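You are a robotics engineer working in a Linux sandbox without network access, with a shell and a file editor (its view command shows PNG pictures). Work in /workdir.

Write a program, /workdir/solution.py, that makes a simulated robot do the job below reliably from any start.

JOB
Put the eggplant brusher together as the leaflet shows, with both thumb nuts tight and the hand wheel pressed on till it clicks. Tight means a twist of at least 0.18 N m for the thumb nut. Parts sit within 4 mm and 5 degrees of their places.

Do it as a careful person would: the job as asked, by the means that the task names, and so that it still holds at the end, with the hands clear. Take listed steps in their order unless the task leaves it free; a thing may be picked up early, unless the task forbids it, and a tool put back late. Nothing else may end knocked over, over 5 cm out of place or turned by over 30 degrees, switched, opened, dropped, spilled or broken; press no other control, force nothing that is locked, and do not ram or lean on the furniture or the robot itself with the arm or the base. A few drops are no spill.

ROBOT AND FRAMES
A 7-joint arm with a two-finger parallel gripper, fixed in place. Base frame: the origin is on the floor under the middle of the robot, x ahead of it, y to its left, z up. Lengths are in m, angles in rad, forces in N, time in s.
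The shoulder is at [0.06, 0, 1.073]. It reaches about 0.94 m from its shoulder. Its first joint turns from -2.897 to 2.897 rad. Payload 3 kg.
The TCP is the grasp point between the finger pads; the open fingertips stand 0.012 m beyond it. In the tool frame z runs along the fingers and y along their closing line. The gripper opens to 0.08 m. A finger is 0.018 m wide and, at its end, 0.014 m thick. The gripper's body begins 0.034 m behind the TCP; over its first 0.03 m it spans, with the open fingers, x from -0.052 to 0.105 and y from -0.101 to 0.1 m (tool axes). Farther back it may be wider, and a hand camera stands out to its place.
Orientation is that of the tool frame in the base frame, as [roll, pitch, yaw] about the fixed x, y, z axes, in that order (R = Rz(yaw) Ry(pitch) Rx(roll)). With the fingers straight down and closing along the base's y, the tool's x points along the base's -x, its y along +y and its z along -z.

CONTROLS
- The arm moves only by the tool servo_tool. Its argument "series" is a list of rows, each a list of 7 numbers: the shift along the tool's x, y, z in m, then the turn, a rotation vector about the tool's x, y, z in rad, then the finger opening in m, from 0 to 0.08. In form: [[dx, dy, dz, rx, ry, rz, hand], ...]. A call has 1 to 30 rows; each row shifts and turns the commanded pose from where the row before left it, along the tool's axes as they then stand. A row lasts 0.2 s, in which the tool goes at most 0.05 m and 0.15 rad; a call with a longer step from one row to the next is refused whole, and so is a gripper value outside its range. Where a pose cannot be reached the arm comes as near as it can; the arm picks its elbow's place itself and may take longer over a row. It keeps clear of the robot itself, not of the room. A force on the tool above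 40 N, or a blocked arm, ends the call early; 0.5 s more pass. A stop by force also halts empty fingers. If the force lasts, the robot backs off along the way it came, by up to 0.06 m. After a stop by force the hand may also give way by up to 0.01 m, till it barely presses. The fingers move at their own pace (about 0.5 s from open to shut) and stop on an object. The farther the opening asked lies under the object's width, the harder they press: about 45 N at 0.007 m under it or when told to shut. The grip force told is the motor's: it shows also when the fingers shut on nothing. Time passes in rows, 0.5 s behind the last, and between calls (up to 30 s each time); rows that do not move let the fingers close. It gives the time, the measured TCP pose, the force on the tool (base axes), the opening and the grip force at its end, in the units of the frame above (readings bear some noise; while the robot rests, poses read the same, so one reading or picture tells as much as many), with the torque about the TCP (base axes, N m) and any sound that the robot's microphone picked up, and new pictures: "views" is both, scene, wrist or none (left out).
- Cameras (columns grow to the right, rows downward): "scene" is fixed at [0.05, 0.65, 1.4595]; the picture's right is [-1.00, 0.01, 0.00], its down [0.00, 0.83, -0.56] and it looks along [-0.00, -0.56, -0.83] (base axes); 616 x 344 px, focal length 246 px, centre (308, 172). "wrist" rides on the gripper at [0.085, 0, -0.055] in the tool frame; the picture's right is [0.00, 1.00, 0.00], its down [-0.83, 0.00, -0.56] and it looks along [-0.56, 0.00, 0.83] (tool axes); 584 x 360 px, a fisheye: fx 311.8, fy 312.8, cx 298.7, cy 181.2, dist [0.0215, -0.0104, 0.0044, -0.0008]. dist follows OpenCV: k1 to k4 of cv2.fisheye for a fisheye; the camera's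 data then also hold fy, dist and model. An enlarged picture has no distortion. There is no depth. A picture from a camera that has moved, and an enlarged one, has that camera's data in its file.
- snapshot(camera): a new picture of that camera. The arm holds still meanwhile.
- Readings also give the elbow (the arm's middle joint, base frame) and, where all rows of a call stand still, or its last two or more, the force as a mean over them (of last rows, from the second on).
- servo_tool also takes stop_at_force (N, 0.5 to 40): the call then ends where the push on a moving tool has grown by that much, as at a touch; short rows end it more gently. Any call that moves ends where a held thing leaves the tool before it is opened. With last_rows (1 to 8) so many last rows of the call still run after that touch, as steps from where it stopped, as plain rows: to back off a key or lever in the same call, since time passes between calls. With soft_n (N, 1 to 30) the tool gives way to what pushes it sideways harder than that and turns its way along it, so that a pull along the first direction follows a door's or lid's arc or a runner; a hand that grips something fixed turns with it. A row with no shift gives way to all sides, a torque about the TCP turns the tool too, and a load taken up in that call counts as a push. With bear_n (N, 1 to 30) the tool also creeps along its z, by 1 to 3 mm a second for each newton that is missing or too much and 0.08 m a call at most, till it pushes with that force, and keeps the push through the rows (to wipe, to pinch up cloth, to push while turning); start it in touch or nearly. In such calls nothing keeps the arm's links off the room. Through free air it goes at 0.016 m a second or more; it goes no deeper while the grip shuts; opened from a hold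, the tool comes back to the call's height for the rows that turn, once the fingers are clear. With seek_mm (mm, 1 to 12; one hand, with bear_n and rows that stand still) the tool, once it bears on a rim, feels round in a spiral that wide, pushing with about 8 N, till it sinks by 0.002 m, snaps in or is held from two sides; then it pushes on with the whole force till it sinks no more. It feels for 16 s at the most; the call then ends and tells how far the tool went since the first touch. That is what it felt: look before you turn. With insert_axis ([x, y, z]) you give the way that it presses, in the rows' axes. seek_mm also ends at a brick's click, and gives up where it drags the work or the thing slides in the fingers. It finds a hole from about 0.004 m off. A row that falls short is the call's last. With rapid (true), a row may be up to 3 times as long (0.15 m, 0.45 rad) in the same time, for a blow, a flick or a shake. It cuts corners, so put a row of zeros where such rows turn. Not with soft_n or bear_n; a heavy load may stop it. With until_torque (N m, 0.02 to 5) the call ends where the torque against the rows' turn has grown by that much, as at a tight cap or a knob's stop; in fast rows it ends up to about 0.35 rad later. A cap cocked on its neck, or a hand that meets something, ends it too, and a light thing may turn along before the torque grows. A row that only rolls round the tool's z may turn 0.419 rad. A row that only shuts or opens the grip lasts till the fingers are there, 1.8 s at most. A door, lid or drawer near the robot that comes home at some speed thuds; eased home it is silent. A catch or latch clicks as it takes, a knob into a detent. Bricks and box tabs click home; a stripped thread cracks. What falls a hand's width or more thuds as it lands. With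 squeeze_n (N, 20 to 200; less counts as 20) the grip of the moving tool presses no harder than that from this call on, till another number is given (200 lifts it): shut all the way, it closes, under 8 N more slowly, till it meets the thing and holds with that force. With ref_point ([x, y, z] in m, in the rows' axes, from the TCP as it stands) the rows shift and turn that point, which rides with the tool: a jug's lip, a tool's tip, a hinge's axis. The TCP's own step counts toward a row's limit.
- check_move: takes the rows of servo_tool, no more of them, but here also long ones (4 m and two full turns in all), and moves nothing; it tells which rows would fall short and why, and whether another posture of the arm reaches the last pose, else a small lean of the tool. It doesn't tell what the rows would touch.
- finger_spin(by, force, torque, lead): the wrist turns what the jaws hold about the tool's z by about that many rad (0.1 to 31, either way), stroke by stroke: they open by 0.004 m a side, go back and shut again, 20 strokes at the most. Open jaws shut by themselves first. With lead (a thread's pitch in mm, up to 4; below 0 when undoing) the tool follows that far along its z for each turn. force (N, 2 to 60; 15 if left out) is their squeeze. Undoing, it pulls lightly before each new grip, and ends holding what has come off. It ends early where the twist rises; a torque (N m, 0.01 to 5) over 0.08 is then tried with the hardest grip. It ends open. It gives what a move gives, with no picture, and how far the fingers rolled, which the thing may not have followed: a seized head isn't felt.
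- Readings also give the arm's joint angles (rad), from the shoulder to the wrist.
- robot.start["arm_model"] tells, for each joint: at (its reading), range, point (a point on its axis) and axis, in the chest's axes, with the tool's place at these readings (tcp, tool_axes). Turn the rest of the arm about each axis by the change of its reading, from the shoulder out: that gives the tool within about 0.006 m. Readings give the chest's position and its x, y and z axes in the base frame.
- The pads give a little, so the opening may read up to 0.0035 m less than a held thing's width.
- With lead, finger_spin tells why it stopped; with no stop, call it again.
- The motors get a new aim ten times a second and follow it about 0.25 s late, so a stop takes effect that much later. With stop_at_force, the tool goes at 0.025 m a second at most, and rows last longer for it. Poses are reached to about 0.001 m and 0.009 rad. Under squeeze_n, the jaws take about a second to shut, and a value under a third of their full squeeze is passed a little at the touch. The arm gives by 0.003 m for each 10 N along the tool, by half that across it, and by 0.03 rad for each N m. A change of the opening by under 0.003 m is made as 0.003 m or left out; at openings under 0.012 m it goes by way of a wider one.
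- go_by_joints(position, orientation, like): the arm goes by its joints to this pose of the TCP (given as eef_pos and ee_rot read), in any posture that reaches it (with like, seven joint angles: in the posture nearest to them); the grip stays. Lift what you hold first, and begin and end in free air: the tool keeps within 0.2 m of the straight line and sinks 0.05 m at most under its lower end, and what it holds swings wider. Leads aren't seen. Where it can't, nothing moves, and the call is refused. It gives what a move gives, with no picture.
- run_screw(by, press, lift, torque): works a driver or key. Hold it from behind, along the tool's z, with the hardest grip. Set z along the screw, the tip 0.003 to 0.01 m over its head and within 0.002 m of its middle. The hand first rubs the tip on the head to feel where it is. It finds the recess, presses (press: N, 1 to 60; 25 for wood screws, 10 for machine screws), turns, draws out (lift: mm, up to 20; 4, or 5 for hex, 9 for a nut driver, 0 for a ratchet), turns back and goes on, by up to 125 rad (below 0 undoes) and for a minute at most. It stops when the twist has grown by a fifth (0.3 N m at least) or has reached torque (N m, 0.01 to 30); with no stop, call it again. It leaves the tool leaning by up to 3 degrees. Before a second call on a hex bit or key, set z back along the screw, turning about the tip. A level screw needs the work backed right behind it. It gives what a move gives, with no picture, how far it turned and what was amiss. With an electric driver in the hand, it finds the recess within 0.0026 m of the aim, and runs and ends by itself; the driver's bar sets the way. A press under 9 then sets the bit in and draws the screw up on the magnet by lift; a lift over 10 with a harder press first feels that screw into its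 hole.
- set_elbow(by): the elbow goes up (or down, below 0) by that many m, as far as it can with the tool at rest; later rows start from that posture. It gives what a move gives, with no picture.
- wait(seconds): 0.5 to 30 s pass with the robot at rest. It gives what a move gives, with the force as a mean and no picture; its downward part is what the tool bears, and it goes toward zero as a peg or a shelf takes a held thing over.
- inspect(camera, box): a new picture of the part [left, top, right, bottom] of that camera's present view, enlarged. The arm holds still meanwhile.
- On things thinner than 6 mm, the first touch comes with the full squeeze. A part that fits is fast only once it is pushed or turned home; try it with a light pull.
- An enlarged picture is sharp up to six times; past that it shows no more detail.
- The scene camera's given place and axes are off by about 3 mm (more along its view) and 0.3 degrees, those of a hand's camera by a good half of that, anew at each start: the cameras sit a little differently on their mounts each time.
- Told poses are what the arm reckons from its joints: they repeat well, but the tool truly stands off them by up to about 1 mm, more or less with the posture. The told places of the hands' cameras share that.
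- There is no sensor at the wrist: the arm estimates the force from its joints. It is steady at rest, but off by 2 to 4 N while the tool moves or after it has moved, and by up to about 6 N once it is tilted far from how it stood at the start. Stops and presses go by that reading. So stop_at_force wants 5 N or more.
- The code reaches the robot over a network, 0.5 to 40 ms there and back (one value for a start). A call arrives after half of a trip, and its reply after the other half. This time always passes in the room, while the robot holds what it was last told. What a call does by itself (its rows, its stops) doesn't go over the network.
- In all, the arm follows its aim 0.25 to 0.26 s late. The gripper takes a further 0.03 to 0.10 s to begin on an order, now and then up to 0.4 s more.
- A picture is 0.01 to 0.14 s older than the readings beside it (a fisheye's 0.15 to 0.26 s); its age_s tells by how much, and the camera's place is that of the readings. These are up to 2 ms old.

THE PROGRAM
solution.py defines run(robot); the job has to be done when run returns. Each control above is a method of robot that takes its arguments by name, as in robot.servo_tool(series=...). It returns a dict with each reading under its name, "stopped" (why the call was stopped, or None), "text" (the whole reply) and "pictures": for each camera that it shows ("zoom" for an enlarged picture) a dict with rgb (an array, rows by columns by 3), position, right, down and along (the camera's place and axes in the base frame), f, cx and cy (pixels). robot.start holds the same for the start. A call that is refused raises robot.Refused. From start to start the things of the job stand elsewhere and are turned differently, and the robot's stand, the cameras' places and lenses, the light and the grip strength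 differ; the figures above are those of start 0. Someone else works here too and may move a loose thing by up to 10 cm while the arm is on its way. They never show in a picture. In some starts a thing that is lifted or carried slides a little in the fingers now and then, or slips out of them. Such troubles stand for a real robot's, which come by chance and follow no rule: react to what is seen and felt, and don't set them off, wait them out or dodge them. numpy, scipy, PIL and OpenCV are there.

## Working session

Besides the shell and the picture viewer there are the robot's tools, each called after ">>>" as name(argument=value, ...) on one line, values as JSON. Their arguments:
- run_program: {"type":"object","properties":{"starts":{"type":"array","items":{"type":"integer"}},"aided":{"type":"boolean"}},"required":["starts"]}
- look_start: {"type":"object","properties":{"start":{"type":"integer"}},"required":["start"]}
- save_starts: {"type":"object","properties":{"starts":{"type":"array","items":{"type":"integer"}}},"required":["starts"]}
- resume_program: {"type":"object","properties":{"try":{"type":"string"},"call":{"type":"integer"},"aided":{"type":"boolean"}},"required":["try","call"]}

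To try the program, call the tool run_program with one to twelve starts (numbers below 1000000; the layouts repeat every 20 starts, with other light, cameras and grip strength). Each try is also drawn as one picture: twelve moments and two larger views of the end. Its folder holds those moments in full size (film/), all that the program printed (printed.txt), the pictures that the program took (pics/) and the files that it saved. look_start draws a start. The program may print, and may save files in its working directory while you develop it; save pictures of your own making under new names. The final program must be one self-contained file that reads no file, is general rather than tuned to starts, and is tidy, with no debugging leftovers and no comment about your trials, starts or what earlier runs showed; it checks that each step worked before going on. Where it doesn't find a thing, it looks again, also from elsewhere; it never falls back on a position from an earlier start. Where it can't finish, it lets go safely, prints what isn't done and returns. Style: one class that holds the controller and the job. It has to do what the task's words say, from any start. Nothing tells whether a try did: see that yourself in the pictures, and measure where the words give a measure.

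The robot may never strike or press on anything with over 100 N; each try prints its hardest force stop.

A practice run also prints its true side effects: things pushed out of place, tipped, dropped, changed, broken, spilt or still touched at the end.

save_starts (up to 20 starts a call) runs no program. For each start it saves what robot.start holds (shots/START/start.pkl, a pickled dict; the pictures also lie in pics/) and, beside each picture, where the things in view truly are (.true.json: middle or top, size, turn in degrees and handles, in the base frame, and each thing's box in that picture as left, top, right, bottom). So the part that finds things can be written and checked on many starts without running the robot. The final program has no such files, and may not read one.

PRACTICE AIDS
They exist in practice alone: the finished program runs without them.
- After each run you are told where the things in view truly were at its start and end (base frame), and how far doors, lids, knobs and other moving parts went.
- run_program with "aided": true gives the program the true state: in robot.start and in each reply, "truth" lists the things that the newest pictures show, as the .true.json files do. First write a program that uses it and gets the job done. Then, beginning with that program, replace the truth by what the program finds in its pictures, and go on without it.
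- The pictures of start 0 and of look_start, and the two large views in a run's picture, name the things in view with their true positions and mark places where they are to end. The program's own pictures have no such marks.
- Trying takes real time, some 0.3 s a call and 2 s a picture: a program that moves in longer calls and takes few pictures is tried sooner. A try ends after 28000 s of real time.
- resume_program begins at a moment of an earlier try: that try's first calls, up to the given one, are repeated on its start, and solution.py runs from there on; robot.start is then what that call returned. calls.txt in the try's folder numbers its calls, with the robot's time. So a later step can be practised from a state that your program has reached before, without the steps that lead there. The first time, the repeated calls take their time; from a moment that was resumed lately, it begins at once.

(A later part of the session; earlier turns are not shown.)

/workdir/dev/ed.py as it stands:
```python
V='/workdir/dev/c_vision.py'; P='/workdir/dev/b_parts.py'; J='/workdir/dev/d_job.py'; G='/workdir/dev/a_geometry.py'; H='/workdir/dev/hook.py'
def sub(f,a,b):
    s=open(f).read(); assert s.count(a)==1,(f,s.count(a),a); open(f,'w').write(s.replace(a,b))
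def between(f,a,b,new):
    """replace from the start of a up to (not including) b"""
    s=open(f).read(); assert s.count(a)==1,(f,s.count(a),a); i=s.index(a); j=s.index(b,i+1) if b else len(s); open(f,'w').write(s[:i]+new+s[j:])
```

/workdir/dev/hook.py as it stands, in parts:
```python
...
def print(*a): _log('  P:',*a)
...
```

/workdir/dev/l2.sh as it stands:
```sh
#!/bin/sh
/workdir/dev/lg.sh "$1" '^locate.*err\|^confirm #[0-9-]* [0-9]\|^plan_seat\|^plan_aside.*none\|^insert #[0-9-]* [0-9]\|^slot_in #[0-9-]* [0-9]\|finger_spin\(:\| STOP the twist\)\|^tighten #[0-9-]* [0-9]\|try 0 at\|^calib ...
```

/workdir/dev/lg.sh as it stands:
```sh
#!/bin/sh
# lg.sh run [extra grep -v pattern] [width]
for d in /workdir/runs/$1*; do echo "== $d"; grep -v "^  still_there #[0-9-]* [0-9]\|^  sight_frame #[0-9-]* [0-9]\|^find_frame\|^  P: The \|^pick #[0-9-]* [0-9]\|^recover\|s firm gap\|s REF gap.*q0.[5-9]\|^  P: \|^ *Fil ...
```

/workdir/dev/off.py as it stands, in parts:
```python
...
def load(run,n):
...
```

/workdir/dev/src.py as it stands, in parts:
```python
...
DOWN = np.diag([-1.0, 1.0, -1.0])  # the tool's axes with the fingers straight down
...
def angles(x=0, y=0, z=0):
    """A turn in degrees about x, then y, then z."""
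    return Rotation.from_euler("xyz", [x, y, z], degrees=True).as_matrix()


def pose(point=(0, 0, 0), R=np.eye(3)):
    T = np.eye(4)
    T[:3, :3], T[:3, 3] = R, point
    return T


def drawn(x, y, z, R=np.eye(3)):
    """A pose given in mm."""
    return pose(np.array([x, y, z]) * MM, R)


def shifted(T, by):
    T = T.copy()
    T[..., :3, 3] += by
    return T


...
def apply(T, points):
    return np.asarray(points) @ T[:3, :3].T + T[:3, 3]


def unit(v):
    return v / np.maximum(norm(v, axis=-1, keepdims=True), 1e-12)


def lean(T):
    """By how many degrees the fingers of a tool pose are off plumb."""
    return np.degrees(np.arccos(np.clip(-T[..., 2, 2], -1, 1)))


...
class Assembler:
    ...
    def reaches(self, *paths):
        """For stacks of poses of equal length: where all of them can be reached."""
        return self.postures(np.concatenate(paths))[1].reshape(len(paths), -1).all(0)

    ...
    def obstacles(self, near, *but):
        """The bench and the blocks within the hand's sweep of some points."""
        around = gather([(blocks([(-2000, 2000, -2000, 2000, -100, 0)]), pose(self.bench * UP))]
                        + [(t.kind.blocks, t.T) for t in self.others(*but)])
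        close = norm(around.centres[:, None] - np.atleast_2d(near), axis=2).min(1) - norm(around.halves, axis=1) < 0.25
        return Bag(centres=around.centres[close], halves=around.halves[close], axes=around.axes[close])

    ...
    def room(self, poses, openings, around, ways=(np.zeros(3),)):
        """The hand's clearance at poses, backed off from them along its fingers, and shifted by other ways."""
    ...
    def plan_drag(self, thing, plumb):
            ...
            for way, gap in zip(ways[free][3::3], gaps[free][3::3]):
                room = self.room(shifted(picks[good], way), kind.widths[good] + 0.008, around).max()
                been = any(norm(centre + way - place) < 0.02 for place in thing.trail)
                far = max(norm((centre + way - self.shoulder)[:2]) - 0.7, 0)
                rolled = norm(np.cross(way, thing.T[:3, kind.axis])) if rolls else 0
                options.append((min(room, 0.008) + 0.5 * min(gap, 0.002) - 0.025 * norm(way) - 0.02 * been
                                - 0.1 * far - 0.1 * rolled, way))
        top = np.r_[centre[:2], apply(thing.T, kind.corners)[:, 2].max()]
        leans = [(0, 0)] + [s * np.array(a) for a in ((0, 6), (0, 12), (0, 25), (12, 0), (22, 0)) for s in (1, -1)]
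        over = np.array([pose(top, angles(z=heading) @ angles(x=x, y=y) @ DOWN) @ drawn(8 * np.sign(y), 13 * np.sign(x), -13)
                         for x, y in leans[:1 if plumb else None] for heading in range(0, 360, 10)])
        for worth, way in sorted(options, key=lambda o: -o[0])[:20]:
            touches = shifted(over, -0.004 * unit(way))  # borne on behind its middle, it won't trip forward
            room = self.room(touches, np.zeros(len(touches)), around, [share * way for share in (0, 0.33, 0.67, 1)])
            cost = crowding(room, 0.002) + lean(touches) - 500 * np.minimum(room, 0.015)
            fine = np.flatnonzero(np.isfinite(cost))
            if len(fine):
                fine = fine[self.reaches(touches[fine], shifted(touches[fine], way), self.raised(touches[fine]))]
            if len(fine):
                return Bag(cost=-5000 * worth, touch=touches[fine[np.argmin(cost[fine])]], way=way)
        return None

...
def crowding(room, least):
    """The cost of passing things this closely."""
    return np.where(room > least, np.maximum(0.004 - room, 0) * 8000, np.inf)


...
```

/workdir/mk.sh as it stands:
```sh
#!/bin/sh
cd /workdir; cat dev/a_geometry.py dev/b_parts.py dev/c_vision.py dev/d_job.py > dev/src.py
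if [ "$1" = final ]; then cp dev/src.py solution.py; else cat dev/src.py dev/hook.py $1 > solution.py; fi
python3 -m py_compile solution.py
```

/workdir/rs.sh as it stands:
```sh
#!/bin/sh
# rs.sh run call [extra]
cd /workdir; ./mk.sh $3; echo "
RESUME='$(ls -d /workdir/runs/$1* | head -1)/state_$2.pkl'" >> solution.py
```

>>> resume_program(try="032_start268", call=275, aided=true)

```text
start 268: the program ran to its end; ended at 988 s after 154 calls; force stops 0; side effects: none; picture: runs/033_start268/film.png
truly, at the start (base frame, m): brusher frame middle [0.605, 0.487, 0.791], turned -51.0 degrees; dirt pan middle [0.754, 0.364, 0.751], turned 56.0 degrees; drive brush middle [0.431, 0.673, 0.769], turned -43.0 degrees; short brush middle [0.471, 0.616, 0.769], turned -43.0 degrees; bearing keeper middle [0.517, 0.239, 0.754], turned 80.0 degrees; bearing keeper middle [0.346, 0.546, 0.75], turned 22.0 degrees; splash guard middle [0.576, 0.284, 0.79], turned -47.0 degrees; thumb nut middle [0.592, 0.341, 0.748], turned 29.0 degrees; thumb nut middle [0.354, 0.37, 0.748], turned -127.0 degrees; hand wheel middle [0.624, 0.181, 0.775], turned -137.0 degrees; fittings board middle [0.538, 0.279, 0.752], turned -47.0 degrees
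truly, at the end (base frame, m): brusher frame middle [0.604, 0.487, 0.791], turned -51.0 degrees; dirt pan middle [0.604, 0.486, 0.761], turned -51.0 degrees; drive brush middle [0.591, 0.458, 0.801], turned -141.0 degrees; short brush middle [0.627, 0.505, 0.801], turned 39.0 degrees; bearing keeper middle [0.55, 0.555, 0.817], turned 129.0 degrees; bearing keeper middle [0.658, 0.42, 0.817], turned 129.0 degrees; splash guard middle [0.651, 0.525, 0.812], turned 129.0 degrees; thumb nut middle [0.55, 0.554, 0.835], turned -174.0 degrees; thumb nut middle [0.659, 0.419, 0.835], turned 178.0 degrees; hand wheel middle [0.654, 0.378, 0.801], turned -141.0 degrees; brusher leaflet middle [0.792, 0.615, 0.873], turned -41.0 degrees; roller rest middle [0.446, 0.639, 0.747], turned -43.0 degrees; fittings board middle [0.538, 0.279, 0.752], turned -47.0 degrees; seed packet middle [0.347, 0.706, 0.749], turned -48.0 degrees
truly, parts that move: light switch rocker turns from -7 (shut) to 7 (open) degrees: 7 at the start, 7 to 7 on the way, 7 at the end; second light switch rocker turns from -7 (shut) to 7 (open) degrees: 7 at the start, 7 to 7 on the way, 7 at the end
```

```bash
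cd /workdir && dev/lg.sh 033 'finger_spin' 150; ./rs.sh 032_start264 482
```

```text
== /workdir/runs/033_start268
--- dirt pan try 0 at #275
--- drive brush try 0 at #275
--- short brush try 0 at #275
--- right keeper try 0 at #275
--- left keeper try 0 at #275
--- right thumb nut try 0 at #275
--- left thumb nut try 0 at #275
locate #275-282 nut tilt 0.0 z -0.0 err [-0.8 0.2 0.9] d2
plan_seat #282-282 nut none
plan_aside #282-282 nut none
--- left thumb nut try 1 at #282
locate #282-289 nut tilt 0.0 z -0.0 err [-0.7 0.5 0.9] d4
plan_seat #289-289 nut none
plan_aside #289-289 nut none
plan_drag #289-289 way [ 65. -47. 0.] lean 12 cost -15
drag #289-300 
locate #300-307 nut tilt 0.0 z -0.0 err [ 0. -0.2 0.9] d7
plan_seat #307-307 nut cost 0 lean 0/0 at [ 0. 0. 16.] margin 12.0/8.0
insert #329-330 short 6.7 force [-1.3, 1.2, -1.7]
tighten #330-335 
confirm #335-343 left thumb nut [-0.1 -0.2 0.2 | -1.2 0.1 -0.0] q0.88 f0.89 seen 1.92 d15
--- hand wheel try 0 at #343
locate #343-350 wheel tilt 0.0 z 34.8 err [-0.5 0. 0.7] d17
plan_seat #350-350 wheel cost 16 lean 8/8 at [13. 0. 2.] margin 12.0/8.0
 #372 servo_tool: heard: snap
insert #371-372 short -1.2 force [1.5, -6.1, -0.6]
press_on #372-373 short -1.2 force [0.6, -4.1, -1.3] heard None
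confirm #376-383 hand wheel [-1.0 0.2 -0.2 | 0.0 -0.9 -0.2] q0.76 f0.94 seen 1.97 d25
--- splash guard try 0 at #383
locate #383-390 guard tilt 0.0 z 7.7 err [-0.2 -0.1 1.1] d27
plan_seat #390-390 guard cost 0 lean 0/0 at [-35. 0. 72.] margin 12.0/8.0
slot_in #412-419 short -0.2
confirm #422-429 splash guard [-1.0 0.5 -0.3 | 0.4 0.8 0.0] q0.92 f0.72 seen 1.31 d37
calls 429 cpu 36
```

>>> resume_program(try="032_start264", call=482, aided=true)

```text
start 264: the program ran to its end; ended at 1134 s after 66 calls; force stops 0; side effects: none; picture: runs/034_start264/film.png
truly, at the start (base frame, m): brusher frame middle [0.619, 0.496, 0.791], turned -54.0 degrees; dirt pan middle [0.742, 0.324, 0.751], turned -42.0 degrees; drive brush middle [0.444, 0.636, 0.769], turned -41.0 degrees; short brush middle [0.485, 0.58, 0.769], turned -41.0 degrees; bearing keeper middle [0.453, 0.354, 0.758], turned 122.0 degrees; bearing keeper middle [0.493, 0.275, 0.758], turned 18.0 degrees; splash guard middle [0.551, 0.286, 0.79], turned -46.0 degrees; thumb nut middle [0.335, 0.483, 0.748], turned -141.0 degrees; thumb nut middle [0.693, 0.242, 0.748], turned -36.0 degrees; hand wheel middle [0.601, 0.184, 0.775], turned -136.0 degrees; fittings board middle [0.513, 0.28, 0.752], turned -46.0 degrees; roller rest middle [0.459, 0.603, 0.747], turned -41.0 degrees
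truly, at the end (base frame, m): brusher frame middle [0.606, 0.485, 0.791], turned -62.0 degrees; dirt pan middle [0.605, 0.485, 0.761], turned -62.0 degrees; drive brush middle [0.587, 0.459, 0.801], turned -152.0 degrees; short brush middle [0.632, 0.499, 0.801], turned -152.0 degrees; bearing keeper middle [0.646, 0.409, 0.817], turned 118.0 degrees; bearing keeper middle [0.566, 0.562, 0.817], turned -62.0 degrees; splash guard middle [0.659, 0.514, 0.812], turned 118.0 degrees; thumb nut middle [0.646, 0.408, 0.835], turned 150.0 degrees; thumb nut middle [0.565, 0.562, 0.835], turned 102.0 degrees; hand wheel middle [0.635, 0.369, 0.801], turned -152.0 degrees; brusher leaflet middle [0.719, 0.703, 0.873], turned -42.0 degrees; fittings board middle [0.514, 0.281, 0.752], turned -46.0 degrees; roller rest middle [0.459, 0.602, 0.747], turned -41.0 degrees
truly, parts that move: brown mailer right inner wall turns from 90 (shut) to 0 (open) degrees: -0 at the start, -0 to -0 on the way, -0 at the end
```

```bash
cd /workdir && dev/lg.sh 034 'finger_spin' 150
```

```text
== /workdir/runs/034_start264
--- dirt pan try 0 at #482
--- drive brush try 0 at #482
--- short brush try 0 at #482
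--- right keeper try 0 at #482
--- left keeper try 0 at #482
--- right thumb nut try 0 at #482
--- left thumb nut try 0 at #482
--- hand wheel try 0 at #482
--- splash guard try 0 at #482
locate #482-489 SETBACK the guard is not where it was
--- splash guard try 1 at #489
survey #489-499 fra:2 gua:18 boa:8 pac:2 pac:2 d5
locate #499-506 guard tilt 38.4 z 45.4 err [ 9.1 -12.2 -5.7] d7
plan_seat #506-506 guard cost 23 lean 38/0 at [35. 0. 72.] margin 12.0/8.0
 check_hold #528-530 SLID gap 4.9 [11.2 0.2 -0.0 | -1.5 1.1 -0.1] q0.82 d13
draw_back #530-531 
slot_in #526-538 short -1.1
confirm #541-548 splash guard [0.8 0.1 -0.9 | 0.1 -0.1 0.2] q0.84 f0.30 seen 1.11 d18
calls 548 cpu 17
```

```bash
cd /workdir && cat > /tmp/t1.py <<'E'
exec(open('/workdir/dev/sim.py').read().split("if __name__")[0])
a=load('033_start268',282); t=[t for t in a.things if t.name=='nut' and not t.seat][0]
centre=apply(t.T,t.kind.middle); around=a.obstacles(centre,t); top_=np.r_[centre[:2],apply(t.T,t.kind.corners)[:,2].max()]; way=np.array([.065,-.047,0])
for x in (0,8,12,16,22,28):
    row=[]
    for y in (-12,-8,-4,0,4,8,12):
        over=np.array([pose(top_,angles(z=h)@angles(x=s*x,y=y)@DOWN)@drawn(8*np.sign(y),13*np.sign(s*x),-13) for s in (1,-1) for h in range(0,360,5)])
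        T=shifted(over,-.004*unit(way)); r=a.room(T,np.zeros(len(T)),around,[s*way for s in (0,.33,.67,1)]); r[~a.reaches(T,shifted(T,way))]=-.02; row.append(r.max()*1000)
    print(x,np.round(row,1))
E
python3 /tmp/t1.py
```

```text
0 [-10.5  -6.8  -2.7  -0.1  -3.3  -6.9 -10.7]
8 [-7.2 -6.1 -2.5  0.5 -2.  -4.9 -8. ]
12 [-5.1 -6.7 -3.   1.4 -0.1 -3.6 -5.8]
16 [-3.1 -7.4 -3.9  0.4  1.5 -1.9 -3.7]
22 [-2.4 -6.8 -5.9 -1.8  1.8  0.1 -2.8]
28 [-3.4 -5.  -8.7 -4.8 -0.6  1.4 -2.3]
```

```bash
cd /workdir && cat > /tmp/e.py <<'E'
exec(open('/workdir/dev/ed.py').read())
sub(J,'''        leans = [(0, 0)] + [s * np.array(a) for a in ((0, 6), (0, 12), (0, 25), (12, 0), (22, 0)) for s in (1, -1)]
''','''        leans = [(0, 0)] if plumb else [*product((0, 12, -12, 20, -20), (0, 4, -4)), *product([0], (12, -12, 25, -25))]
''')
sub(J,"for x, y in leans[:1 if plumb else None] for","for x, y in leans for")
sub(J,"cost = crowding(room, 0.002) + lean(touches)","cost = crowding(room, 0.002 * plumb) + lean(touches)")
E
python3 /tmp/e.py; ./mk.sh
```

```text
(no output)
```

>>> run_program(starts=[260,262,266,273,274,275,276,277,278,279], aided=true)

```text
start 260: the program ran to its end; ended at 926 s after 414 calls; force stops 0; side effects: none; picture: runs/035_start260/film.png
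truly, at the start (base frame, m): brusher frame middle [0.619, 0.464, 0.791], turned -39.0 degrees; dirt pan middle [0.76, 0.333, 0.751], turned -47.0 degrees; drive brush middle [0.412, 0.652, 0.769], turned -38.0 degrees; short brush middle [0.456, 0.597, 0.769], turned -38.0 degrees; bearing keeper middle [0.379, 0.475, 0.75], turned -150.0 degrees; bearing keeper middle [0.446, 0.394, 0.758], turned 15.0 degrees; splash guard middle [0.579, 0.31, 0.79], turned -48.0 degrees; thumb nut middle [0.477, 0.246, 0.748], turned 149.0 degrees; thumb nut middle [0.543, 0.3, 0.756], turned -164.0 degrees; hand wheel middle [0.625, 0.207, 0.775], turned -138.0 degrees; seed packet middle [0.255, 0.614, 0.749], turned -41.0 degrees; roller rest middle [0.428, 0.619, 0.747], turned -38.0 degrees; fittings board middle [0.541, 0.306, 0.752], turned -48.0 degrees; seed packet middle [0.347, 0.706, 0.749], turned -48.0 degrees; brown mailer right inner wall middle [0.211, 0.694, 0.741], turned to -0.0 degrees (shut 90.0, open 0.0); brown mailer right wall top middle [0.188, 0.717, 0.741], turned to -0.0 degrees (shut 90.0, open 0.0)
truly, at the end (base frame, m): brusher frame middle [0.619, 0.463, 0.791], turned -38.0 degrees; dirt pan middle [0.618, 0.464, 0.761], turned 142.0 degrees; drive brush middle [0.612, 0.431, 0.801], turned -128.0 degrees; short brush middle [0.636, 0.487, 0.801], turned 52.0 degrees; bearing keeper middle [0.687, 0.41, 0.817], turned 142.0 degrees; bearing keeper middle [0.551, 0.518, 0.817], turned 142.0 degrees; splash guard middle [0.656, 0.511, 0.812], turned 142.0 degrees; thumb nut middle [0.687, 0.409, 0.835], turned -57.0 degrees; thumb nut middle [0.55, 0.517, 0.835], turned -5.0 degrees; hand wheel middle [0.691, 0.368, 0.801], turned -128.0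 degrees; brusher leaflet middle [0.796, 0.642, 0.873], turned -35.0 degrees; fittings board middle [0.541, 0.306, 0.752], turned -48.0 degrees; roller rest middle [0.428, 0.619, 0.747], turned -38.0 degrees
truly, parts that move: brown mailer right inner wall turns from 90 (shut) to 0 (open) degrees: -0 at the start, -0 to -0 on the way, -0 at the end; brown mailer right wall top turns from 90 (shut) to 0 (open) degrees: -0 at the start, -0 to -0 on the way, -0 at the end; brown mailer right back ear turns from 90 (shut) to 0 (open) degrees: 0 at the start, 0 to 0 on the way, 0 at the end; brown mailer right outer wall turns from 90 (shut) to 0 (open) degrees: -0 at the start, -0 to -0 on the way, -0 at the end

start 262: the program ran to its end; ended at 926 s after 420 calls; force stops 0; side effects: none; picture: runs/035_start262/film.png
truly, at the start (base frame, m): brusher frame middle [0.538, 0.329, 0.791], turned -42.0 degrees; dirt pan middle [0.682, 0.2, 0.751], turned 22.0 degrees; drive brush middle [0.335, 0.477, 0.769], turned -45.0 degrees; short brush middle [0.372, 0.418, 0.769], turned -45.0 degrees; bearing keeper middle [0.258, 0.328, 0.75], turned -133.0 degrees; bearing keeper middle [0.464, 0.247, 0.75], turned -130.0 degrees; splash guard middle [0.499, 0.16, 0.79], turned -45.0 degrees; thumb nut middle [0.355, 0.151, 0.748], turned 43.0 degrees; thumb nut middle [0.585, 0.006, 0.748], turned 81.0 degrees; hand wheel middle [0.551, 0.059, 0.775], turned -135.0 degrees; fittings board middle [0.462, 0.153, 0.752], turned -45.0 degrees
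truly, at the end (base frame, m): brusher frame middle [0.537, 0.329, 0.791], turned -42.0 degrees; dirt pan middle [0.538, 0.329, 0.761], turned 137.0 degrees; drive brush middle [0.528, 0.297, 0.801], turned -132.0 degrees; short brush middle [0.556, 0.351, 0.801], turned 48.0 degrees; bearing keeper middle [0.601, 0.271, 0.817], turned 138.0 degrees; bearing keeper middle [0.472, 0.387, 0.817], turned 138.0 degrees; splash guard middle [0.577, 0.374, 0.813], turned 138.0 degrees; thumb nut middle [0.473, 0.387, 0.835], turned -159.0 degrees; thumb nut middle [0.601, 0.27, 0.835], turned -119.0 degrees; hand wheel middle [0.603, 0.229, 0.801], turned -132.0 degrees; brusher leaflet middle [0.654, 0.581, 0.873], turned -38.0 degrees; roller rest middle [0.348, 0.442, 0.747], turned -45.0 degrees; fittings board middle [0.462, 0.153, 0.752], turned -45.0 degrees; seed packet middle [0.276, 0.565, 0.749], turned -48.0 degrees
truly, parts that move: brown mailer right inner wall turns from 90 (shut) to 0 (open) degrees: -0 at the start, -0 to -0 on the way, -0 at the end; brown mailer right wall top turns from 90 (shut) to 0 (open) degrees: -0 at the start, -0 to -0 on the way, -0 at the end; brown mailer right outer wall turns from 90 (shut) to 0 (open) degrees: -0 at the start, -0 to -0 on the way, -0 at the end; brown mailer right front ear turns from 90 (shut) to 0 (open) degrees: -0 at the start, -0 to -0 on the way, -0 at the end

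start 266: the program ran to its end; ended at 972 s after 461 calls; force stops 0; side effects: none; picture: runs/035_start266/film.png
truly, at the start (base frame, m): brusher frame middle [0.434, -0.549, 0.791], turned -134.0 degrees; dirt pan middle [0.278, -0.684, 0.751], turned -49.0 degrees; drive brush middle [0.536, -0.355, 0.769], turned -136.0 degrees; short brush middle [0.476, -0.391, 0.769], turned -136.0 degrees; bearing keeper middle [0.228, -0.386, 0.758], turned 141.0 degrees; bearing keeper middle [0.536, -0.271, 0.75], turned -135.0 degrees; splash guard middle [0.205, -0.486, 0.79], turned -135.0 degrees; thumb nut middle [0.406, -0.252, 0.748], turned 129.0 degrees; thumb nut middle [0.22, -0.554, 0.748], turned 31.0 degrees; hand wheel middle [0.104, -0.538, 0.775], turned 135.0 degrees; fittings board middle [0.199, -0.449, 0.752], turned -135.0 degrees
truly, at the end (base frame, m): brusher frame middle [0.446, -0.551, 0.791], turned -129.0 degrees; dirt pan middle [0.446, -0.55, 0.761], turned -129.0 degrees; drive brush middle [0.414, -0.544, 0.801], turned 141.0 degrees; short brush middle [0.468, -0.569, 0.801], turned 141.0 degrees; bearing keeper middle [0.5, -0.484, 0.817], turned 51.0 degrees; bearing keeper middle [0.391, -0.618, 0.817], turned 51.0 degrees; splash guard middle [0.492, -0.589, 0.812], turned 51.0 degrees; thumb nut middle [0.391, -0.619, 0.835], turned -152.0 degrees; thumb nut middle [0.5, -0.483, 0.835], turned 11.0 degrees; hand wheel middle [0.35, -0.623, 0.801], turned 141.0 degrees; brusher leaflet middle [0.572, -0.696, 0.873], turned -132.0 degrees; roller rest middle [0.501, -0.367, 0.747], turned -137.0 degrees; fittings board middle [0.199, -0.449, 0.752], turned -135.0 degrees; seed packet middle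 [0.636, -0.277, 0.749], turned -138.0 degrees
truly, parts that move: brown mailer right inner wall turns from 90 (shut) to 0 (open) degrees: -0 at the start, -0 to -0 on the way, -0 at the end; brown mailer right wall top turns from 90 (shut) to 0 (open) degrees: -0 at the start, -0 to -0 on the way, -0 at the end; brown mailer right outer wall turns from 90 (shut) to 0 (open) degrees: -0 at the start, -0 to -0 on the way, -0 at the end; brown mailer right back ear turns from 90 (shut) to 0 (open) degrees: 0 at the start, 0 to 0 on the way, 0 at the end; brown mailer right front ear turns from 90 (shut) to 0 (open) degrees: -0 at the start, -0 to -0 on the way, -0 at the end

start 273: the program ran to its end; ended at 1004 s after 485 calls; force stops 0; side effects: none; picture: runs/035_start273/film.png
truly, at the start (base frame, m): brusher frame middle [0.623, 0.424, 0.791], turned -49.0 degrees; dirt pan middle [0.806, 0.333, 0.751], turned 22.0 degrees; drive brush middle [0.433, 0.592, 0.769], turned -52.0 degrees; short brush middle [0.463, 0.529, 0.769], turned -52.0 degrees; bearing keeper middle [0.375, 0.41, 0.75], turned -112.0 degrees; bearing keeper middle [0.498, 0.336, 0.758], turned 62.0 degrees; splash guard middle [0.606, 0.275, 0.79], turned -47.0 degrees; thumb nut middle [0.556, 0.191, 0.748], turned 41.0 degrees; thumb nut middle [0.408, 0.32, 0.748], turned 12.0 degrees; hand wheel middle [0.654, 0.172, 0.775], turned -137.0 degrees; fittings board middle [0.569, 0.271, 0.752], turned -47.0 degrees
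truly, at the end (base frame, m): brusher frame middle [0.622, 0.424, 0.791], turned -49.0 degrees; dirt pan middle [0.623, 0.424, 0.761], turned -49.0 degrees; drive brush middle [0.61, 0.394, 0.801], turned -139.0 degrees; short brush middle [0.645, 0.443, 0.801], turned -139.0 degrees; bearing keeper middle [0.679, 0.358, 0.817], turned 131.0 degrees; bearing keeper middle [0.565, 0.489, 0.817], turned 131.0 degrees; splash guard middle [0.667, 0.464, 0.812], turned 131.0 degrees; thumb nut middle [0.679, 0.358, 0.835], turned -174.0 degrees; thumb nut middle [0.565, 0.489, 0.835], turned -42.0 degrees; hand wheel middle [0.677, 0.317, 0.801], turned -139.0 degrees; brusher leaflet middle [0.777, 0.646, 0.873], turned -45.0 degrees; fittings board middle [0.569, 0.271, 0.752], turned -47.0 degrees; roller rest middle [0.441, 0.556, 0.747], turned -52.0 degrees; seed packet middle [0.383, 0.671, 0.749], turned -48.0 degrees
truly, parts that move: brown mailer right inner wall turns from 90 (shut) to 0 (open) degrees: -0 at the start, -0 to -0 on the way, -0 at the end; brown mailer right wall top turns from 90 (shut) to 0 (open) degrees: -0 at the start, -0 to -0 on the way, -0 at the end; brown mailer right outer wall turns from 90 (shut) to 0 (open) degrees: -0 at the start, -0 to -0 on the way, -0 at the end; brown mailer right front ear turns from 90 (shut) to 0 (open) degrees: -0 at the start, -0 to -0 on the way, -0 at the end

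start 274: the program ran to its end; ended at 965 s after 426 calls; force stops 0; side effects: none; picture: runs/035_start274/film.png
truly, at the start (base frame, m): brusher frame middle [0.579, 0.355, 0.791], turned -132.0 degrees; dirt pan middle [0.698, 0.218, 0.751], turned -119.0 degrees; drive brush middle [0.382, 0.5, 0.769], turned -33.0 degrees; short brush middle [0.431, 0.45, 0.769], turned -33.0 degrees; bearing keeper middle [0.365, 0.273, 0.754], turned -129.0 degrees; bearing keeper middle [0.442, 0.286, 0.758], turned 44.0 degrees; splash guard middle [0.541, 0.196, 0.79], turned -46.0 degrees; thumb nut middle [0.42, 0.188, 0.748], turned 28.0 degrees; thumb nut middle [0.471, 0.206, 0.756], turned 131.0 degrees; hand wheel middle [0.591, 0.094, 0.775], turned -136.0 degrees; roller rest middle [0.402, 0.469, 0.747], turned -33.0 degrees; seed packet middle [0.22, 0.508, 0.749], turned -41.0 degrees; seed packet middle [0.312, 0.6, 0.749], turned -48.0 degrees; fittings board middle [0.503, 0.19, 0.752], turned -46.0 degrees; brown mailer right inner wall middle [0.176, 0.588, 0.741], turned to -0.0 degrees (shut 90.0, open 0.0)
truly, at the end (base frame, m): brusher frame middle [0.599, 0.385, 0.791], turned -123.0 degrees; dirt pan middle [0.597, 0.385, 0.761], turned 57.0 degrees; drive brush middle [0.566, 0.389, 0.801], turned 147.0 degrees; short brush middle [0.623, 0.369, 0.801], turned -33.0 degrees; bearing keeper middle [0.552, 0.312, 0.817], turned -123.0 degrees; bearing keeper middle [0.645, 0.458, 0.817], turned 57.0 degrees; splash guard middle [0.649, 0.353, 0.812], turned 58.0 degrees; thumb nut middle [0.552, 0.312, 0.835], turned 103.0 degrees; thumb nut middle [0.645, 0.459, 0.835], turned -155.0 degrees; hand wheel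 middle [0.511, 0.303, 0.801], turned -33.0 degrees; brusher leaflet middle [0.779, 0.531, 0.873], turned -60.0 degrees; fittings board middle [0.503, 0.19, 0.752], turned -46.0 degrees; roller rest middle [0.402, 0.468, 0.747], turned -33.0 degrees
truly, parts that move: brown mailer right inner wall turns from 90 (shut) to 0 (open) degrees: -0 at the start, -0 to -0 on the way, -0 at the end; brown mailer right wall top turns from 90 (shut) to 0 (open) degrees: -0 at the start, -0 to -0 on the way, -0 at the end; brown mailer right outer wall turns from 90 (shut) to 0 (open) degrees: -0 at the start, -0 to -0 on the way, -0 at the end

start 275: the program ran to its end; ended at 770 s after 375 calls; force stops 0; side effects: none; picture: runs/035_start275/film.png
truly, at the start (base frame, m): brusher frame middle [0.525, 0.411, 0.791], turned -49.0 degrees; dirt pan middle [0.69, 0.288, 0.751], turned -52.0 degrees; drive brush middle [0.338, 0.556, 0.769], turned -38.0 degrees; short brush middle [0.382, 0.502, 0.769], turned -38.0 degrees; bearing keeper middle [0.404, 0.351, 0.754], turned 29.0 degrees; bearing keeper middle [0.261, 0.414, 0.75], turned -138.0 degrees; splash guard middle [0.499, 0.231, 0.79], turned -45.0 degrees; thumb nut middle [0.606, 0.122, 0.749], turned -95.0 degrees; thumb nut middle [0.435, 0.244, 0.756], turned 169.0 degrees; hand wheel middle [0.551, 0.129, 0.775], turned -135.0 degrees; fittings board middle [0.462, 0.224, 0.752], turned -45.0 degrees
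truly, at the end (base frame, m): brusher frame middle [0.561, 0.411, 0.791], turned -57.0 degrees; dirt pan middle [0.561, 0.409, 0.761], turned 123.0 degrees; drive brush middle [0.546, 0.38, 0.801], turned -147.0 degrees; short brush middle [0.384, 0.502, 0.769], turned -39.0 degrees; bearing keeper middle [0.404, 0.351, 0.754], turned 29.0 degrees; bearing keeper middle [0.261, 0.414, 0.75], turned -138.0 degrees; splash guard middle [0.499, 0.231, 0.79], turned -45.0 degrees; thumb nut middle [0.606, 0.122, 0.749], turned -95.0 degrees; thumb nut middle [0.435, 0.244, 0.756], turned 169.0 degrees; hand wheel middle [0.551, 0.129, 0.775], turned -135.0 degrees; fittings board middle [0.462, 0.224, 0.752], turned -45.0 degrees
truly, parts that move: light switch rocker turns from -7 (shut) to 7 (open) degrees: 7 at the start, 7 to 7 on the way, 7 at the end; second light switch rocker turns from -7 (shut) to 7 (open) degrees: 7 at the start, 7 to 7 on the way, 7 at the end; brown mailer right inner wall turns from 90 (shut) to 0 (open) degrees: -0 at the start, -0 to -0 on the way, -0 at the end; brown mailer right wall top turns from 90 (shut) to 0 (open) degrees: -0 at the start, -0 to -0 on the way, -0 at the end; brown mailer right front ear turns from 90 (shut) to 0 (open) degrees: -0 at the start, -0 to -0 on the way, -0 at the end; brown mailer right back ear turns from 90 (shut) to 0 (open) degrees: 0 at the start, 0 to 0 on the way, 0 at the end; brown mailer right outer wall turns from 90 (shut) to 0 (open) degrees: -0 at the start, -0 to -0 on the way, -0 at the end; brown mailer right lid wing turns from 90 (shut) to 0 (open) degrees: 0 at the start, 0 to 0 on the way, 0 at the end

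start 276: the program ran to its end; ended at 874 s after 401 calls; force stops 0; side effects: none; picture: runs/035_start276/film.png
truly, at the start (base frame, m): brusher frame middle [0.583, 0.45, 0.791], turned -56.0 degrees; dirt pan middle [0.719, 0.293, 0.751], turned 146.0 degrees; drive brush middle [0.377, 0.623, 0.769], turned -40.0 degrees; short brush middle [0.42, 0.568, 0.769], turned -40.0 degrees; bearing keeper middle [0.409, 0.243, 0.75], turned 40.0 degrees; bearing keeper middle [0.407, 0.361, 0.758], turned -138.0 degrees; splash guard middle [0.535, 0.266, 0.79], turned -45.0 degrees; thumb nut middle [0.286, 0.426, 0.748], turned -151.0 degrees; thumb nut middle [0.666, 0.197, 0.748], turned -113.0 degrees; hand wheel middle [0.586, 0.165, 0.775], turned -135.0 degrees; fittings board middle [0.497, 0.26, 0.752], turned -45.0 degrees; roller rest middle [0.393, 0.59, 0.747], turned -40.0 degrees; seed packet middle [0.22, 0.579, 0.749], turned -41.0 degrees
truly, at the end (base frame, m): brusher frame middle [0.583, 0.45, 0.791], turned -56.0 degrees; dirt pan middle [0.583, 0.451, 0.761], turned -56.0 degrees; drive brush middle [0.566, 0.422, 0.801], turned -146.0 degrees; short brush middle [0.607, 0.467, 0.801], turned 34.0 degrees; bearing keeper middle [0.535, 0.522, 0.817], turned -56.0 degrees; bearing keeper middle [0.631, 0.379, 0.817], turned -57.0 degrees; splash guard middle [0.633, 0.483, 0.812], turned 124.0 degrees; thumb nut middle [0.631, 0.378, 0.835], turned 135.0 degrees; thumb nut middle [0.535, 0.523, 0.835], turned 29.0 degrees; hand wheel middle [0.623, 0.337, 0.801], turned -146.0 degrees; brusher leaflet middle [0.652, 0.68, 0.873], turned -45.0 degrees; roller rest middle [0.393, 0.589, 0.747], turned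 -40.0 degrees; fittings board middle [0.497, 0.26, 0.752], turned -45.0 degrees
truly, parts that move: brown mailer right inner wall turns from 90 (shut) to 0 (open) degrees: -0 at the start, -0 to -0 on the way, -0 at the end; brown mailer right wall top turns from 90 (shut) to 0 (open) degrees: -0 at the start, -0 to -0 on the way, -0 at the end; brown mailer right back ear turns from 90 (shut) to 0 (open) degrees: 0 at the start, 0 to 0 on the way, 0 at the end; brown mailer right front ear turns from 90 (shut) to 0 (open) degrees: -0 at the start, -0 to -0 on the way, -0 at the end

start 277: the program ran to its end; ended at 460 s after 310 calls; force stops 2, the hardest at 47 N; side effects: none; picture: runs/035_start277/film.png
truly, at the start (base frame, m): brusher frame middle [0.537, 0.549, 0.791], turned -43.0 degrees; dirt pan middle [0.707, 0.447, 0.751], turned -37.0 degrees; drive brush middle [0.349, 0.729, 0.769], turned -49.0 degrees; short brush middle [0.381, 0.667, 0.769], turned -49.0 degrees; bearing keeper middle [0.291, 0.544, 0.75], turned 23.0 degrees; bearing keeper middle [0.398, 0.473, 0.758], turned 44.0 degrees; splash guard middle [0.496, 0.382, 0.79], turned -46.0 degrees; thumb nut middle [0.333, 0.368, 0.748], turned -72.0 degrees; thumb nut middle [0.607, 0.389, 0.748], turned -116.0 degrees; hand wheel middle [0.547, 0.28, 0.775], turned -136.0 degrees; seed packet middle [0.185, 0.685, 0.749], turned -41.0 degrees; roller rest middle [0.359, 0.693, 0.747], turned -49.0 degrees; fittings board middle [0.459, 0.376, 0.752], turned -46.0 degrees; seed packet middle [0.276, 0.777, 0.749], turned -48.0 degrees; brown mailer right inner wall middle [0.141, 0.765, 0.741], turned to -0.0 degrees (shut 90.0, open 0.0)
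truly, at the end (base frame, m): brusher frame middle [0.537, 0.549, 0.791], turned -43.0 degrees; dirt pan middle [0.537, 0.551, 0.761], turned 137.0 degrees; drive brush middle [0.528, 0.517, 0.801], turned -133.0 degrees; short brush middle [0.557, 0.57, 0.801], turned -133.0 degrees; bearing keeper middle [0.6, 0.49, 0.817], turned -43.0 degrees; bearing keeper middle [0.256, 0.551, 0.785], turned 0.0 degrees; splash guard middle [0.496, 0.382, 0.79], turned -46.0 degrees; thumb nut middle [0.333, 0.368, 0.748], turned -72.0 degrees; thumb nut middle [0.607, 0.389, 0.748], turned -116.0 degrees; hand wheel middle [0.547, 0.28, 0.775], turned -136.0 degrees; seed packet middle [0.185, 0.685, 0.749], turned -41.0 degrees; roller rest middle [0.359, 0.693, 0.747], turned -49.0 degrees; seed packet middle [0.276, 0.777, 0.749], turned -48.0 degrees; fittings board middle [0.459, 0.376, 0.752], turned -46.0 degrees; brown mailer right inner wall middle [0.141, 0.765, 0.741], turned to -0.0 degrees (shut 90.0, open 0.0); brown mailer right wall top middle [0.117, 0.788, 0.741], turned to -0.0 degrees (shut 90.0, open 0.0)
truly, parts that move: brown mailer right inner wall turns from 90 (shut) to 0 (open) degrees: -0 at the start, -0 to -0 on the way, -0 at the end; brown mailer right wall top turns from 90 (shut) to 0 (open) degrees: -0 at the start, -0 to -0 on the way, -0 at the end; brown mailer right back ear turns from 90 (shut) to 0 (open) degrees: 0 at the start, 0 to 0 on the way, 0 at the end; brown mailer right outer wall turns from 90 (shut) to 0 (open) degrees: -0 at the start, -0 to -0 on the way, -0 at the end; brown mailer right front ear turns from 90 (shut) to 0 (open) degrees: -0 at the start, -0 to -0 on the way, -0 at the end

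start 278: the program ran to its end; ended at 947 s after 419 calls; force stops 0; side effects: none; picture: runs/035_start278/film.png
truly, at the start (base frame, m): brusher frame middle [0.623, 0.267, 0.791], turned -46.0 degrees; dirt pan middle [0.781, 0.151, 0.751], turned 147.0 degrees; drive brush middle [0.424, 0.405, 0.769], turned -40.0 degrees; short brush middle [0.466, 0.349, 0.769], turned -40.0 degrees; bearing keeper middle [0.623, 0.109, 0.75], turned 57.0 degrees; bearing keeper middle [0.519, -0.01, 0.75], turned -136.0 degrees; splash guard middle [0.57, 0.089, 0.79], turned -45.0 degrees; thumb nut middle [0.404, 0.108, 0.748], turned 24.0 degrees; thumb nut middle [0.352, 0.242, 0.748], turned 60.0 degrees; hand wheel middle [0.622, -0.012, 0.775], turned -135.0 degrees; fittings board middle [0.532, 0.083, 0.752], turned -45.0 degrees; roller rest middle [0.439, 0.371, 0.747], turned -40.0 degrees
truly, at the end (base frame, m): brusher frame middle [0.623, 0.267, 0.791], turned -46.0 degrees; dirt pan middle [0.622, 0.267, 0.761], turned -46.0 degrees; drive brush middle [0.612, 0.237, 0.801], turned -136.0 degrees; short brush middle [0.644, 0.288, 0.801], turned -136.0 degrees; bearing keeper middle [0.562, 0.329, 0.817], turned 135.0 degrees; bearing keeper middle [0.684, 0.206, 0.817], turned -46.0 degrees; splash guard middle [0.666, 0.31, 0.812], turned 134.0 degrees; thumb nut middle [0.684, 0.205, 0.835], turned 177.0 degrees; thumb nut middle [0.562, 0.33, 0.835], turned -153.0 degrees; hand wheel middle [0.683, 0.164, 0.801], turned -136.0 degrees; brusher leaflet middle [0.705, 0.491, 0.873], turned -46.0 degrees; roller rest middle [0.439, 0.371, 0.747], turned -40.0 degrees; fittings board middle [0.533, 0.083, 0.752],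 turned -45.0 degrees; light switch rocker middle [1.04, 0.423, 1.243], turned to 7.0 degrees (shut -7.0, open 7.0)
truly, parts that move: light switch rocker turns from -7 (shut) to 7 (open) degrees: 7 at the start, 7 to 7 on the way, 7 at the end; second light switch rocker turns from -7 (shut) to 7 (open) degrees: 7 at the start, 7 to 7 on the way, 7 at the end; brown mailer right inner wall turns from 90 (shut) to 0 (open) degrees: -0 at the start, -0 to -0 on the way, -0 at the end; brown mailer right wall top turns from 90 (shut) to 0 (open) degrees: -0 at the start, -0 to -0 on the way, -0 at the end; brown mailer right back ear turns from 90 (shut) to 0 (open) degrees: 0 at the start, 0 to 0 on the way, 0 at the end; brown mailer right outer wall turns from 90 (shut) to 0 (open) degrees: -0 at the start, -0 to -0 on the way, -0 at the end; brown mailer right front ear turns from 90 (shut) to 0 (open) degrees: -0 at the start, -0 to -0 on the way, -0 at the end

start 279: the program ran to its end; ended at 866 s after 401 calls; force stops 0; side effects: none; picture: runs/035_start279/film.png
truly, at the start (base frame, m): brusher frame middle [0.666, -0.16, 0.791], turned -95.0 degrees; dirt pan middle [0.657, -0.331, 0.751], turned 0.0 degrees; drive brush middle [0.62, 0.124, 0.769], turned -82.0 degrees; short brush middle [0.614, 0.055, 0.769], turned -82.0 degrees; bearing keeper middle [0.457, -0.106, 0.758], turned 0.0 degrees; bearing keeper middle [0.53, -0.075, 0.754], turned 134.0 degrees; splash guard middle [0.516, -0.24, 0.79], turned -90.0 degrees; thumb nut middle [0.41, -0.091, 0.748], turned -105.0 degrees; thumb nut middle [0.549, -0.395, 0.748], turned -107.0 degrees; hand wheel middle [0.481, -0.348, 0.775], turned 180.0 degrees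; fittings board middle [0.485, -0.218, 0.752], turned -90.0 degrees
truly, at the end (base frame, m): brusher frame middle [0.666, -0.16, 0.791], turned -95.0 degrees; dirt pan middle [0.667, -0.161, 0.761], turned 85.0 degrees; drive brush middle [0.636, -0.172, 0.801], turned 175.0 degrees; short brush middle [0.696, -0.163, 0.801], turned -5.0 degrees; bearing keeper middle [0.659, -0.247, 0.817], turned -95.0 degrees; bearing keeper middle [0.674, -0.073, 0.817], turned -95.0 degrees; splash guard middle [0.727, -0.165, 0.812], turned 85.0 degrees; thumb nut middle [0.659, -0.247, 0.835], turned -1.0 degrees; thumb nut middle [0.674, -0.073, 0.835], turned -50.0 degrees; hand wheel middle [0.628, -0.273, 0.801], turned 175.0 degrees; brusher leaflet middle [0.936, -0.153, 0.873], turned -78.0 degrees; fittings board middle [0.486, -0.218, 0.752], turned -90.0 degrees; roller rest middle [0.609, 0.087, 0.747], turned -83.0 degrees
truly, parts that move: brown mailer right inner wall turns from 90 (shut) to 0 (open) degrees: -0 at the start, -0 to -0 on the way, -0 at the end; brown mailer right wall top turns from 90 (shut) to 0 (open) degrees: -0 at the start, -0 to -0 on the way, -0 at the end; brown mailer right outer wall turns from 90 (shut) to 0 (open) degrees: -0 at the start, -0 to -0 on the way, -0 at the end
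```

```bash
cd /workdir; dev/l2.sh 035 160 | head -150
```

```text
== /workdir/runs/035_start260
 check_hold #47-49 REF gap 2.6 [-0.3 -0.1 0.5 | -0.4 -0.5 -0.4] q1.00 d7
 check_hold #54-56 SLID gap 2.3 [0.0 0.2 4.1 | 0.2 0.5 0.7] q0.98 d9
--- left keeper try 1 at #205
 check_hold #226-228 SLID gap 16.9 [0.0 -0.4 2.2 | -0.0 -0.2 0.0] q0.96 d52
 #274 servo_tool: the tool went since the first touch: [0.0011, -0.0016, -0.009]
 check_hold #307-309 SLID gap 24.2 [-0.2 -0.2 3.1 | 0.2 -0.9 -0.0] q0.97 d71
calls 414 cpu 51
== /workdir/runs/035_start262
 check_hold #53-55 SLID gap 2.3 [0.2 0.4 5.2 | 2.5 0.3 -0.5] q0.90 d9
 check_hold #57-59 SLID gap 2.3 [-1.0 -0.3 2.1 | -1.2 0.5 -0.1] q0.90 d10
plan_drag #149-149 way [-74. 82. 0.] lean 0 cost -23
plan_drag #195-195 way [-74. 82. 0.] lean 0 cost -30
calls 420 cpu 62
== /workdir/runs/035_start266
 #54 servo_tool STOP stopped in row 13: the held thing left the tool; the commanded pose is now the measured one
--- dirt pan try 1 at #55
 remeasure #86-86 DENIED frame f0.17 q0.08 seen 0.61
--- dirt pan try 2 at #97
--- right keeper try 1 at #214
plan_aside #293-293 nut cost 16 lean 3/8 at [ 0. -1. 19.] margin 12.0/8.0
 check_hold #314-316 SLID gap 24.3 [-0.1 0.0 5.9 | -0.4 -0.2 -0.0] q0.97 d72
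 check_hold #349-351 REF gap 25.1 [-1.7 0.6 1.4 | 0.2 -0.7 0.0] q1.00 d80
calls 461 cpu 60
== /workdir/runs/035_start273
 check_hold #212-214 SLID gap 17.1 [-0.6 0.1 2.2 | 0.0 1.1 0.1] q0.98 d49
 check_hold #245-247 REF gap 24.5 [-0.7 0.3 0.7 | 0.2 -0.5 0.0] q1.00 d57
 #249 servo_tool STOP stopped in row 13: the held thing left the tool; the commanded pose is now the measured one
--- right thumb nut try 1 at #250
 remeasure #272-272 DENIED nut f-1.00 q0.00 seen 1.00
still_there #270-272 SETBACK the nut has been moved
--- right thumb nut try 2 at #274
locate #274-281 SETBACK the nut is not where it was
--- right thumb nut try 3 at #281
plan_aside #291-291 nut cost 44 lean 13/8 at [-1. -1. 19.] margin 12.0/8.0
 #321 servo_tool: the tool went since the first touch: [-0.0005, -0.0004, -0.0002]
plan_aside #341-341 nut cost 44 lean 15/15 at [-1. -2. 19.] margin 12.0/8.0
 check_hold #424-426 SLID gap 52.8 [0.2 0.1 0.4 | -0.0 4.1 0.2] q0.84 d99
calls 485 cpu 70
== /workdir/runs/035_start274
plan_aside #227-227 nut cost 39 lean 11/8 at [-1. -1. 19.] margin 12.0/8.0
 check_hold #242-244 REF gap 25.5 [-0.8 -0.2 0.8 | -0.6 -0.1 0.0] q1.00 d57
plan_pull #319-319 worth 10.5 at [87. 61. 70.] move [-39.0 -10.6 0.0 | 0.0 -0.0 9.2]
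calls 426 cpu 57
== /workdir/runs/035_start275
survey #25-53 SETBACK not found: keeper, keeper
 remeasure #69-69 DENIED keeper f-0.09 q0.26 seen 1.46
 remeasure #81-81 DENIED short brush f0.08 q0.24 seen 5.10
survey #53-81 SETBACK not found: short brush, keeper, keeper
survey #81-109 SETBACK not found: keeper
survey #109-137 SETBACK not found: keeper
plan_pull #154-154 worth 9.4 at [-87. -59. 70.] move [28.6 33.1 -0.0 | -0.0 0.0 -7.6]
 remeasure #174-174 DENIED keeper f-0.20 q0.31 seen 1.05
locate #184-191 SETBACK the pan is not where it was
--- dirt pan try 1 at #191
 remeasure #208-208 DENIED keeper f-0.66 q0.41 seen 0.52
locate #290-297 SETBACK the short brush is not where it was
--- short brush try 1 at #297
 remeasure #307-307 DENIED keeper f-1.01 q0.04 seen 1.16
 remeasure #319-319 DENIED short brush f0.13 q0.14 seen 0.93
still_there #317-319 SETBACK the short brush has been moved
--- short brush try 2 at #321
 remeasure #333-333 DENIED short brush f-0.27 q0.07 seen 0.98
still_there #331-333 SETBACK the short brush has been moved
--- short brush try 3 at #334
locate #334-341 SETBACK the short brush is not where it was
--- short brush try 4 at #341
locate #351-358 SETBACK the short brush is not where it was
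--- short brush try 5 at #358
 remeasure #375-375 DENIED keeper f-0.19 q0.16 seen 0.79
locate #368-375 SETBACK the short brush is not where it was
calls 375 cpu 249
== /workdir/runs/035_start276
 check_hold #93-95 SLID gap 41.2 [-2.2 0.4 0.8 | -0.0 -0.4 0.1] q0.98 d19
calls 401 cpu 50
== /workdir/runs/035_start277
plan_drag #150-150 way [-13. -15. 0.] lean 0 cost -37
plan_aside #196-196 keeper cost 248 lean 60/30 at [ 0. 38. 20.] margin 12.0/8.0
 check_hold #237-239 SLID gap 18.0 [-3.6 -0.3 -7.9 | 0.1 -17.9 0.1] q0.72 d54
 #240 servo_tool: out of reach, approached as far as the arm can: row 3 (row 3: joint 6 at its end (1 is at the shoulder); short by 0.002 m and 0.07 rad)
 #241 servo_tool: out of reach, approached as far as the arm can: row 3 (row 3: joint 6 at its end (1 is at the shoulder); short by 0.003 m and 0.0 rad)
--- left keeper try 1 at #244
set_down #244-250 SETBACK the hand fell short of its aim
--- left keeper try 2 at #253
 #257 servo_tool STOP stopped in row 2: the force on the tool passed its limit at 47 N (the readings are from after the stop); the commanded pose is now the mea
set_down #253-257 SETBACK the hand was stopped on its way
--- left keeper try 3 at #260
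 check_hold #261-263 SLID gap 18.0 [3.8 0.2 6.9 | -0.3 -0.2 0.1] q0.67 d59
 #264 servo_tool STOP stopped in row 3: the force on the tool passed its limit at 42 N (the readings are from after the stop); the commanded pose is now the mea
set_down #260-264 SETBACK the hand was stopped on its way
--- left keeper try 4 at #267
set_down #267-271 SETBACK the hand was stopped on its way
--- left keeper try 5 at #274
set_down #274-278 SETBACK the hand was stopped on its way
set_down #278-282 SETBACK the hand was stopped on its way
set_down #285-289 SETBACK the hand was stopped on its way
set_down #292-296 SETBACK the hand was stopped on its way
 check_hold #300-302 SLID gap 18.0 [0.3 0.1 2.3 | -0.1 0.6 0.0] q0.68 d70
set_down #299-303 SETBACK the hand was stopped on its way
calls 310 cpu 50
== /workdir/runs/035_start278
 check_hold #93-95 SLID gap 41.3 [-0.6 0.0 2.4 | -0.0 0.6 -0.2] q0.95 d19
plan_drag #150-150 way [ 77. -56. 0.] lean 0 cost -33
plan_drag #196-196 way [ 77. -56. 0.] lean 0 cost -33
calls 419 cpu 59
== /workdir/runs/035_start279
 #218 servo_tool: the tool went since the first touch: [-0.001, 0.0005, -0.0248]
 check_hold #293-295 SLID gap 24.4 [-0.8 -0.1 4.1 | -0.0 -0.6 0.0] q0.94 d69
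 #302 servo_tool: the tool went since the first touch: [-0.0007, 0.0003, -0.0003]
calls 401 cpu 50
```

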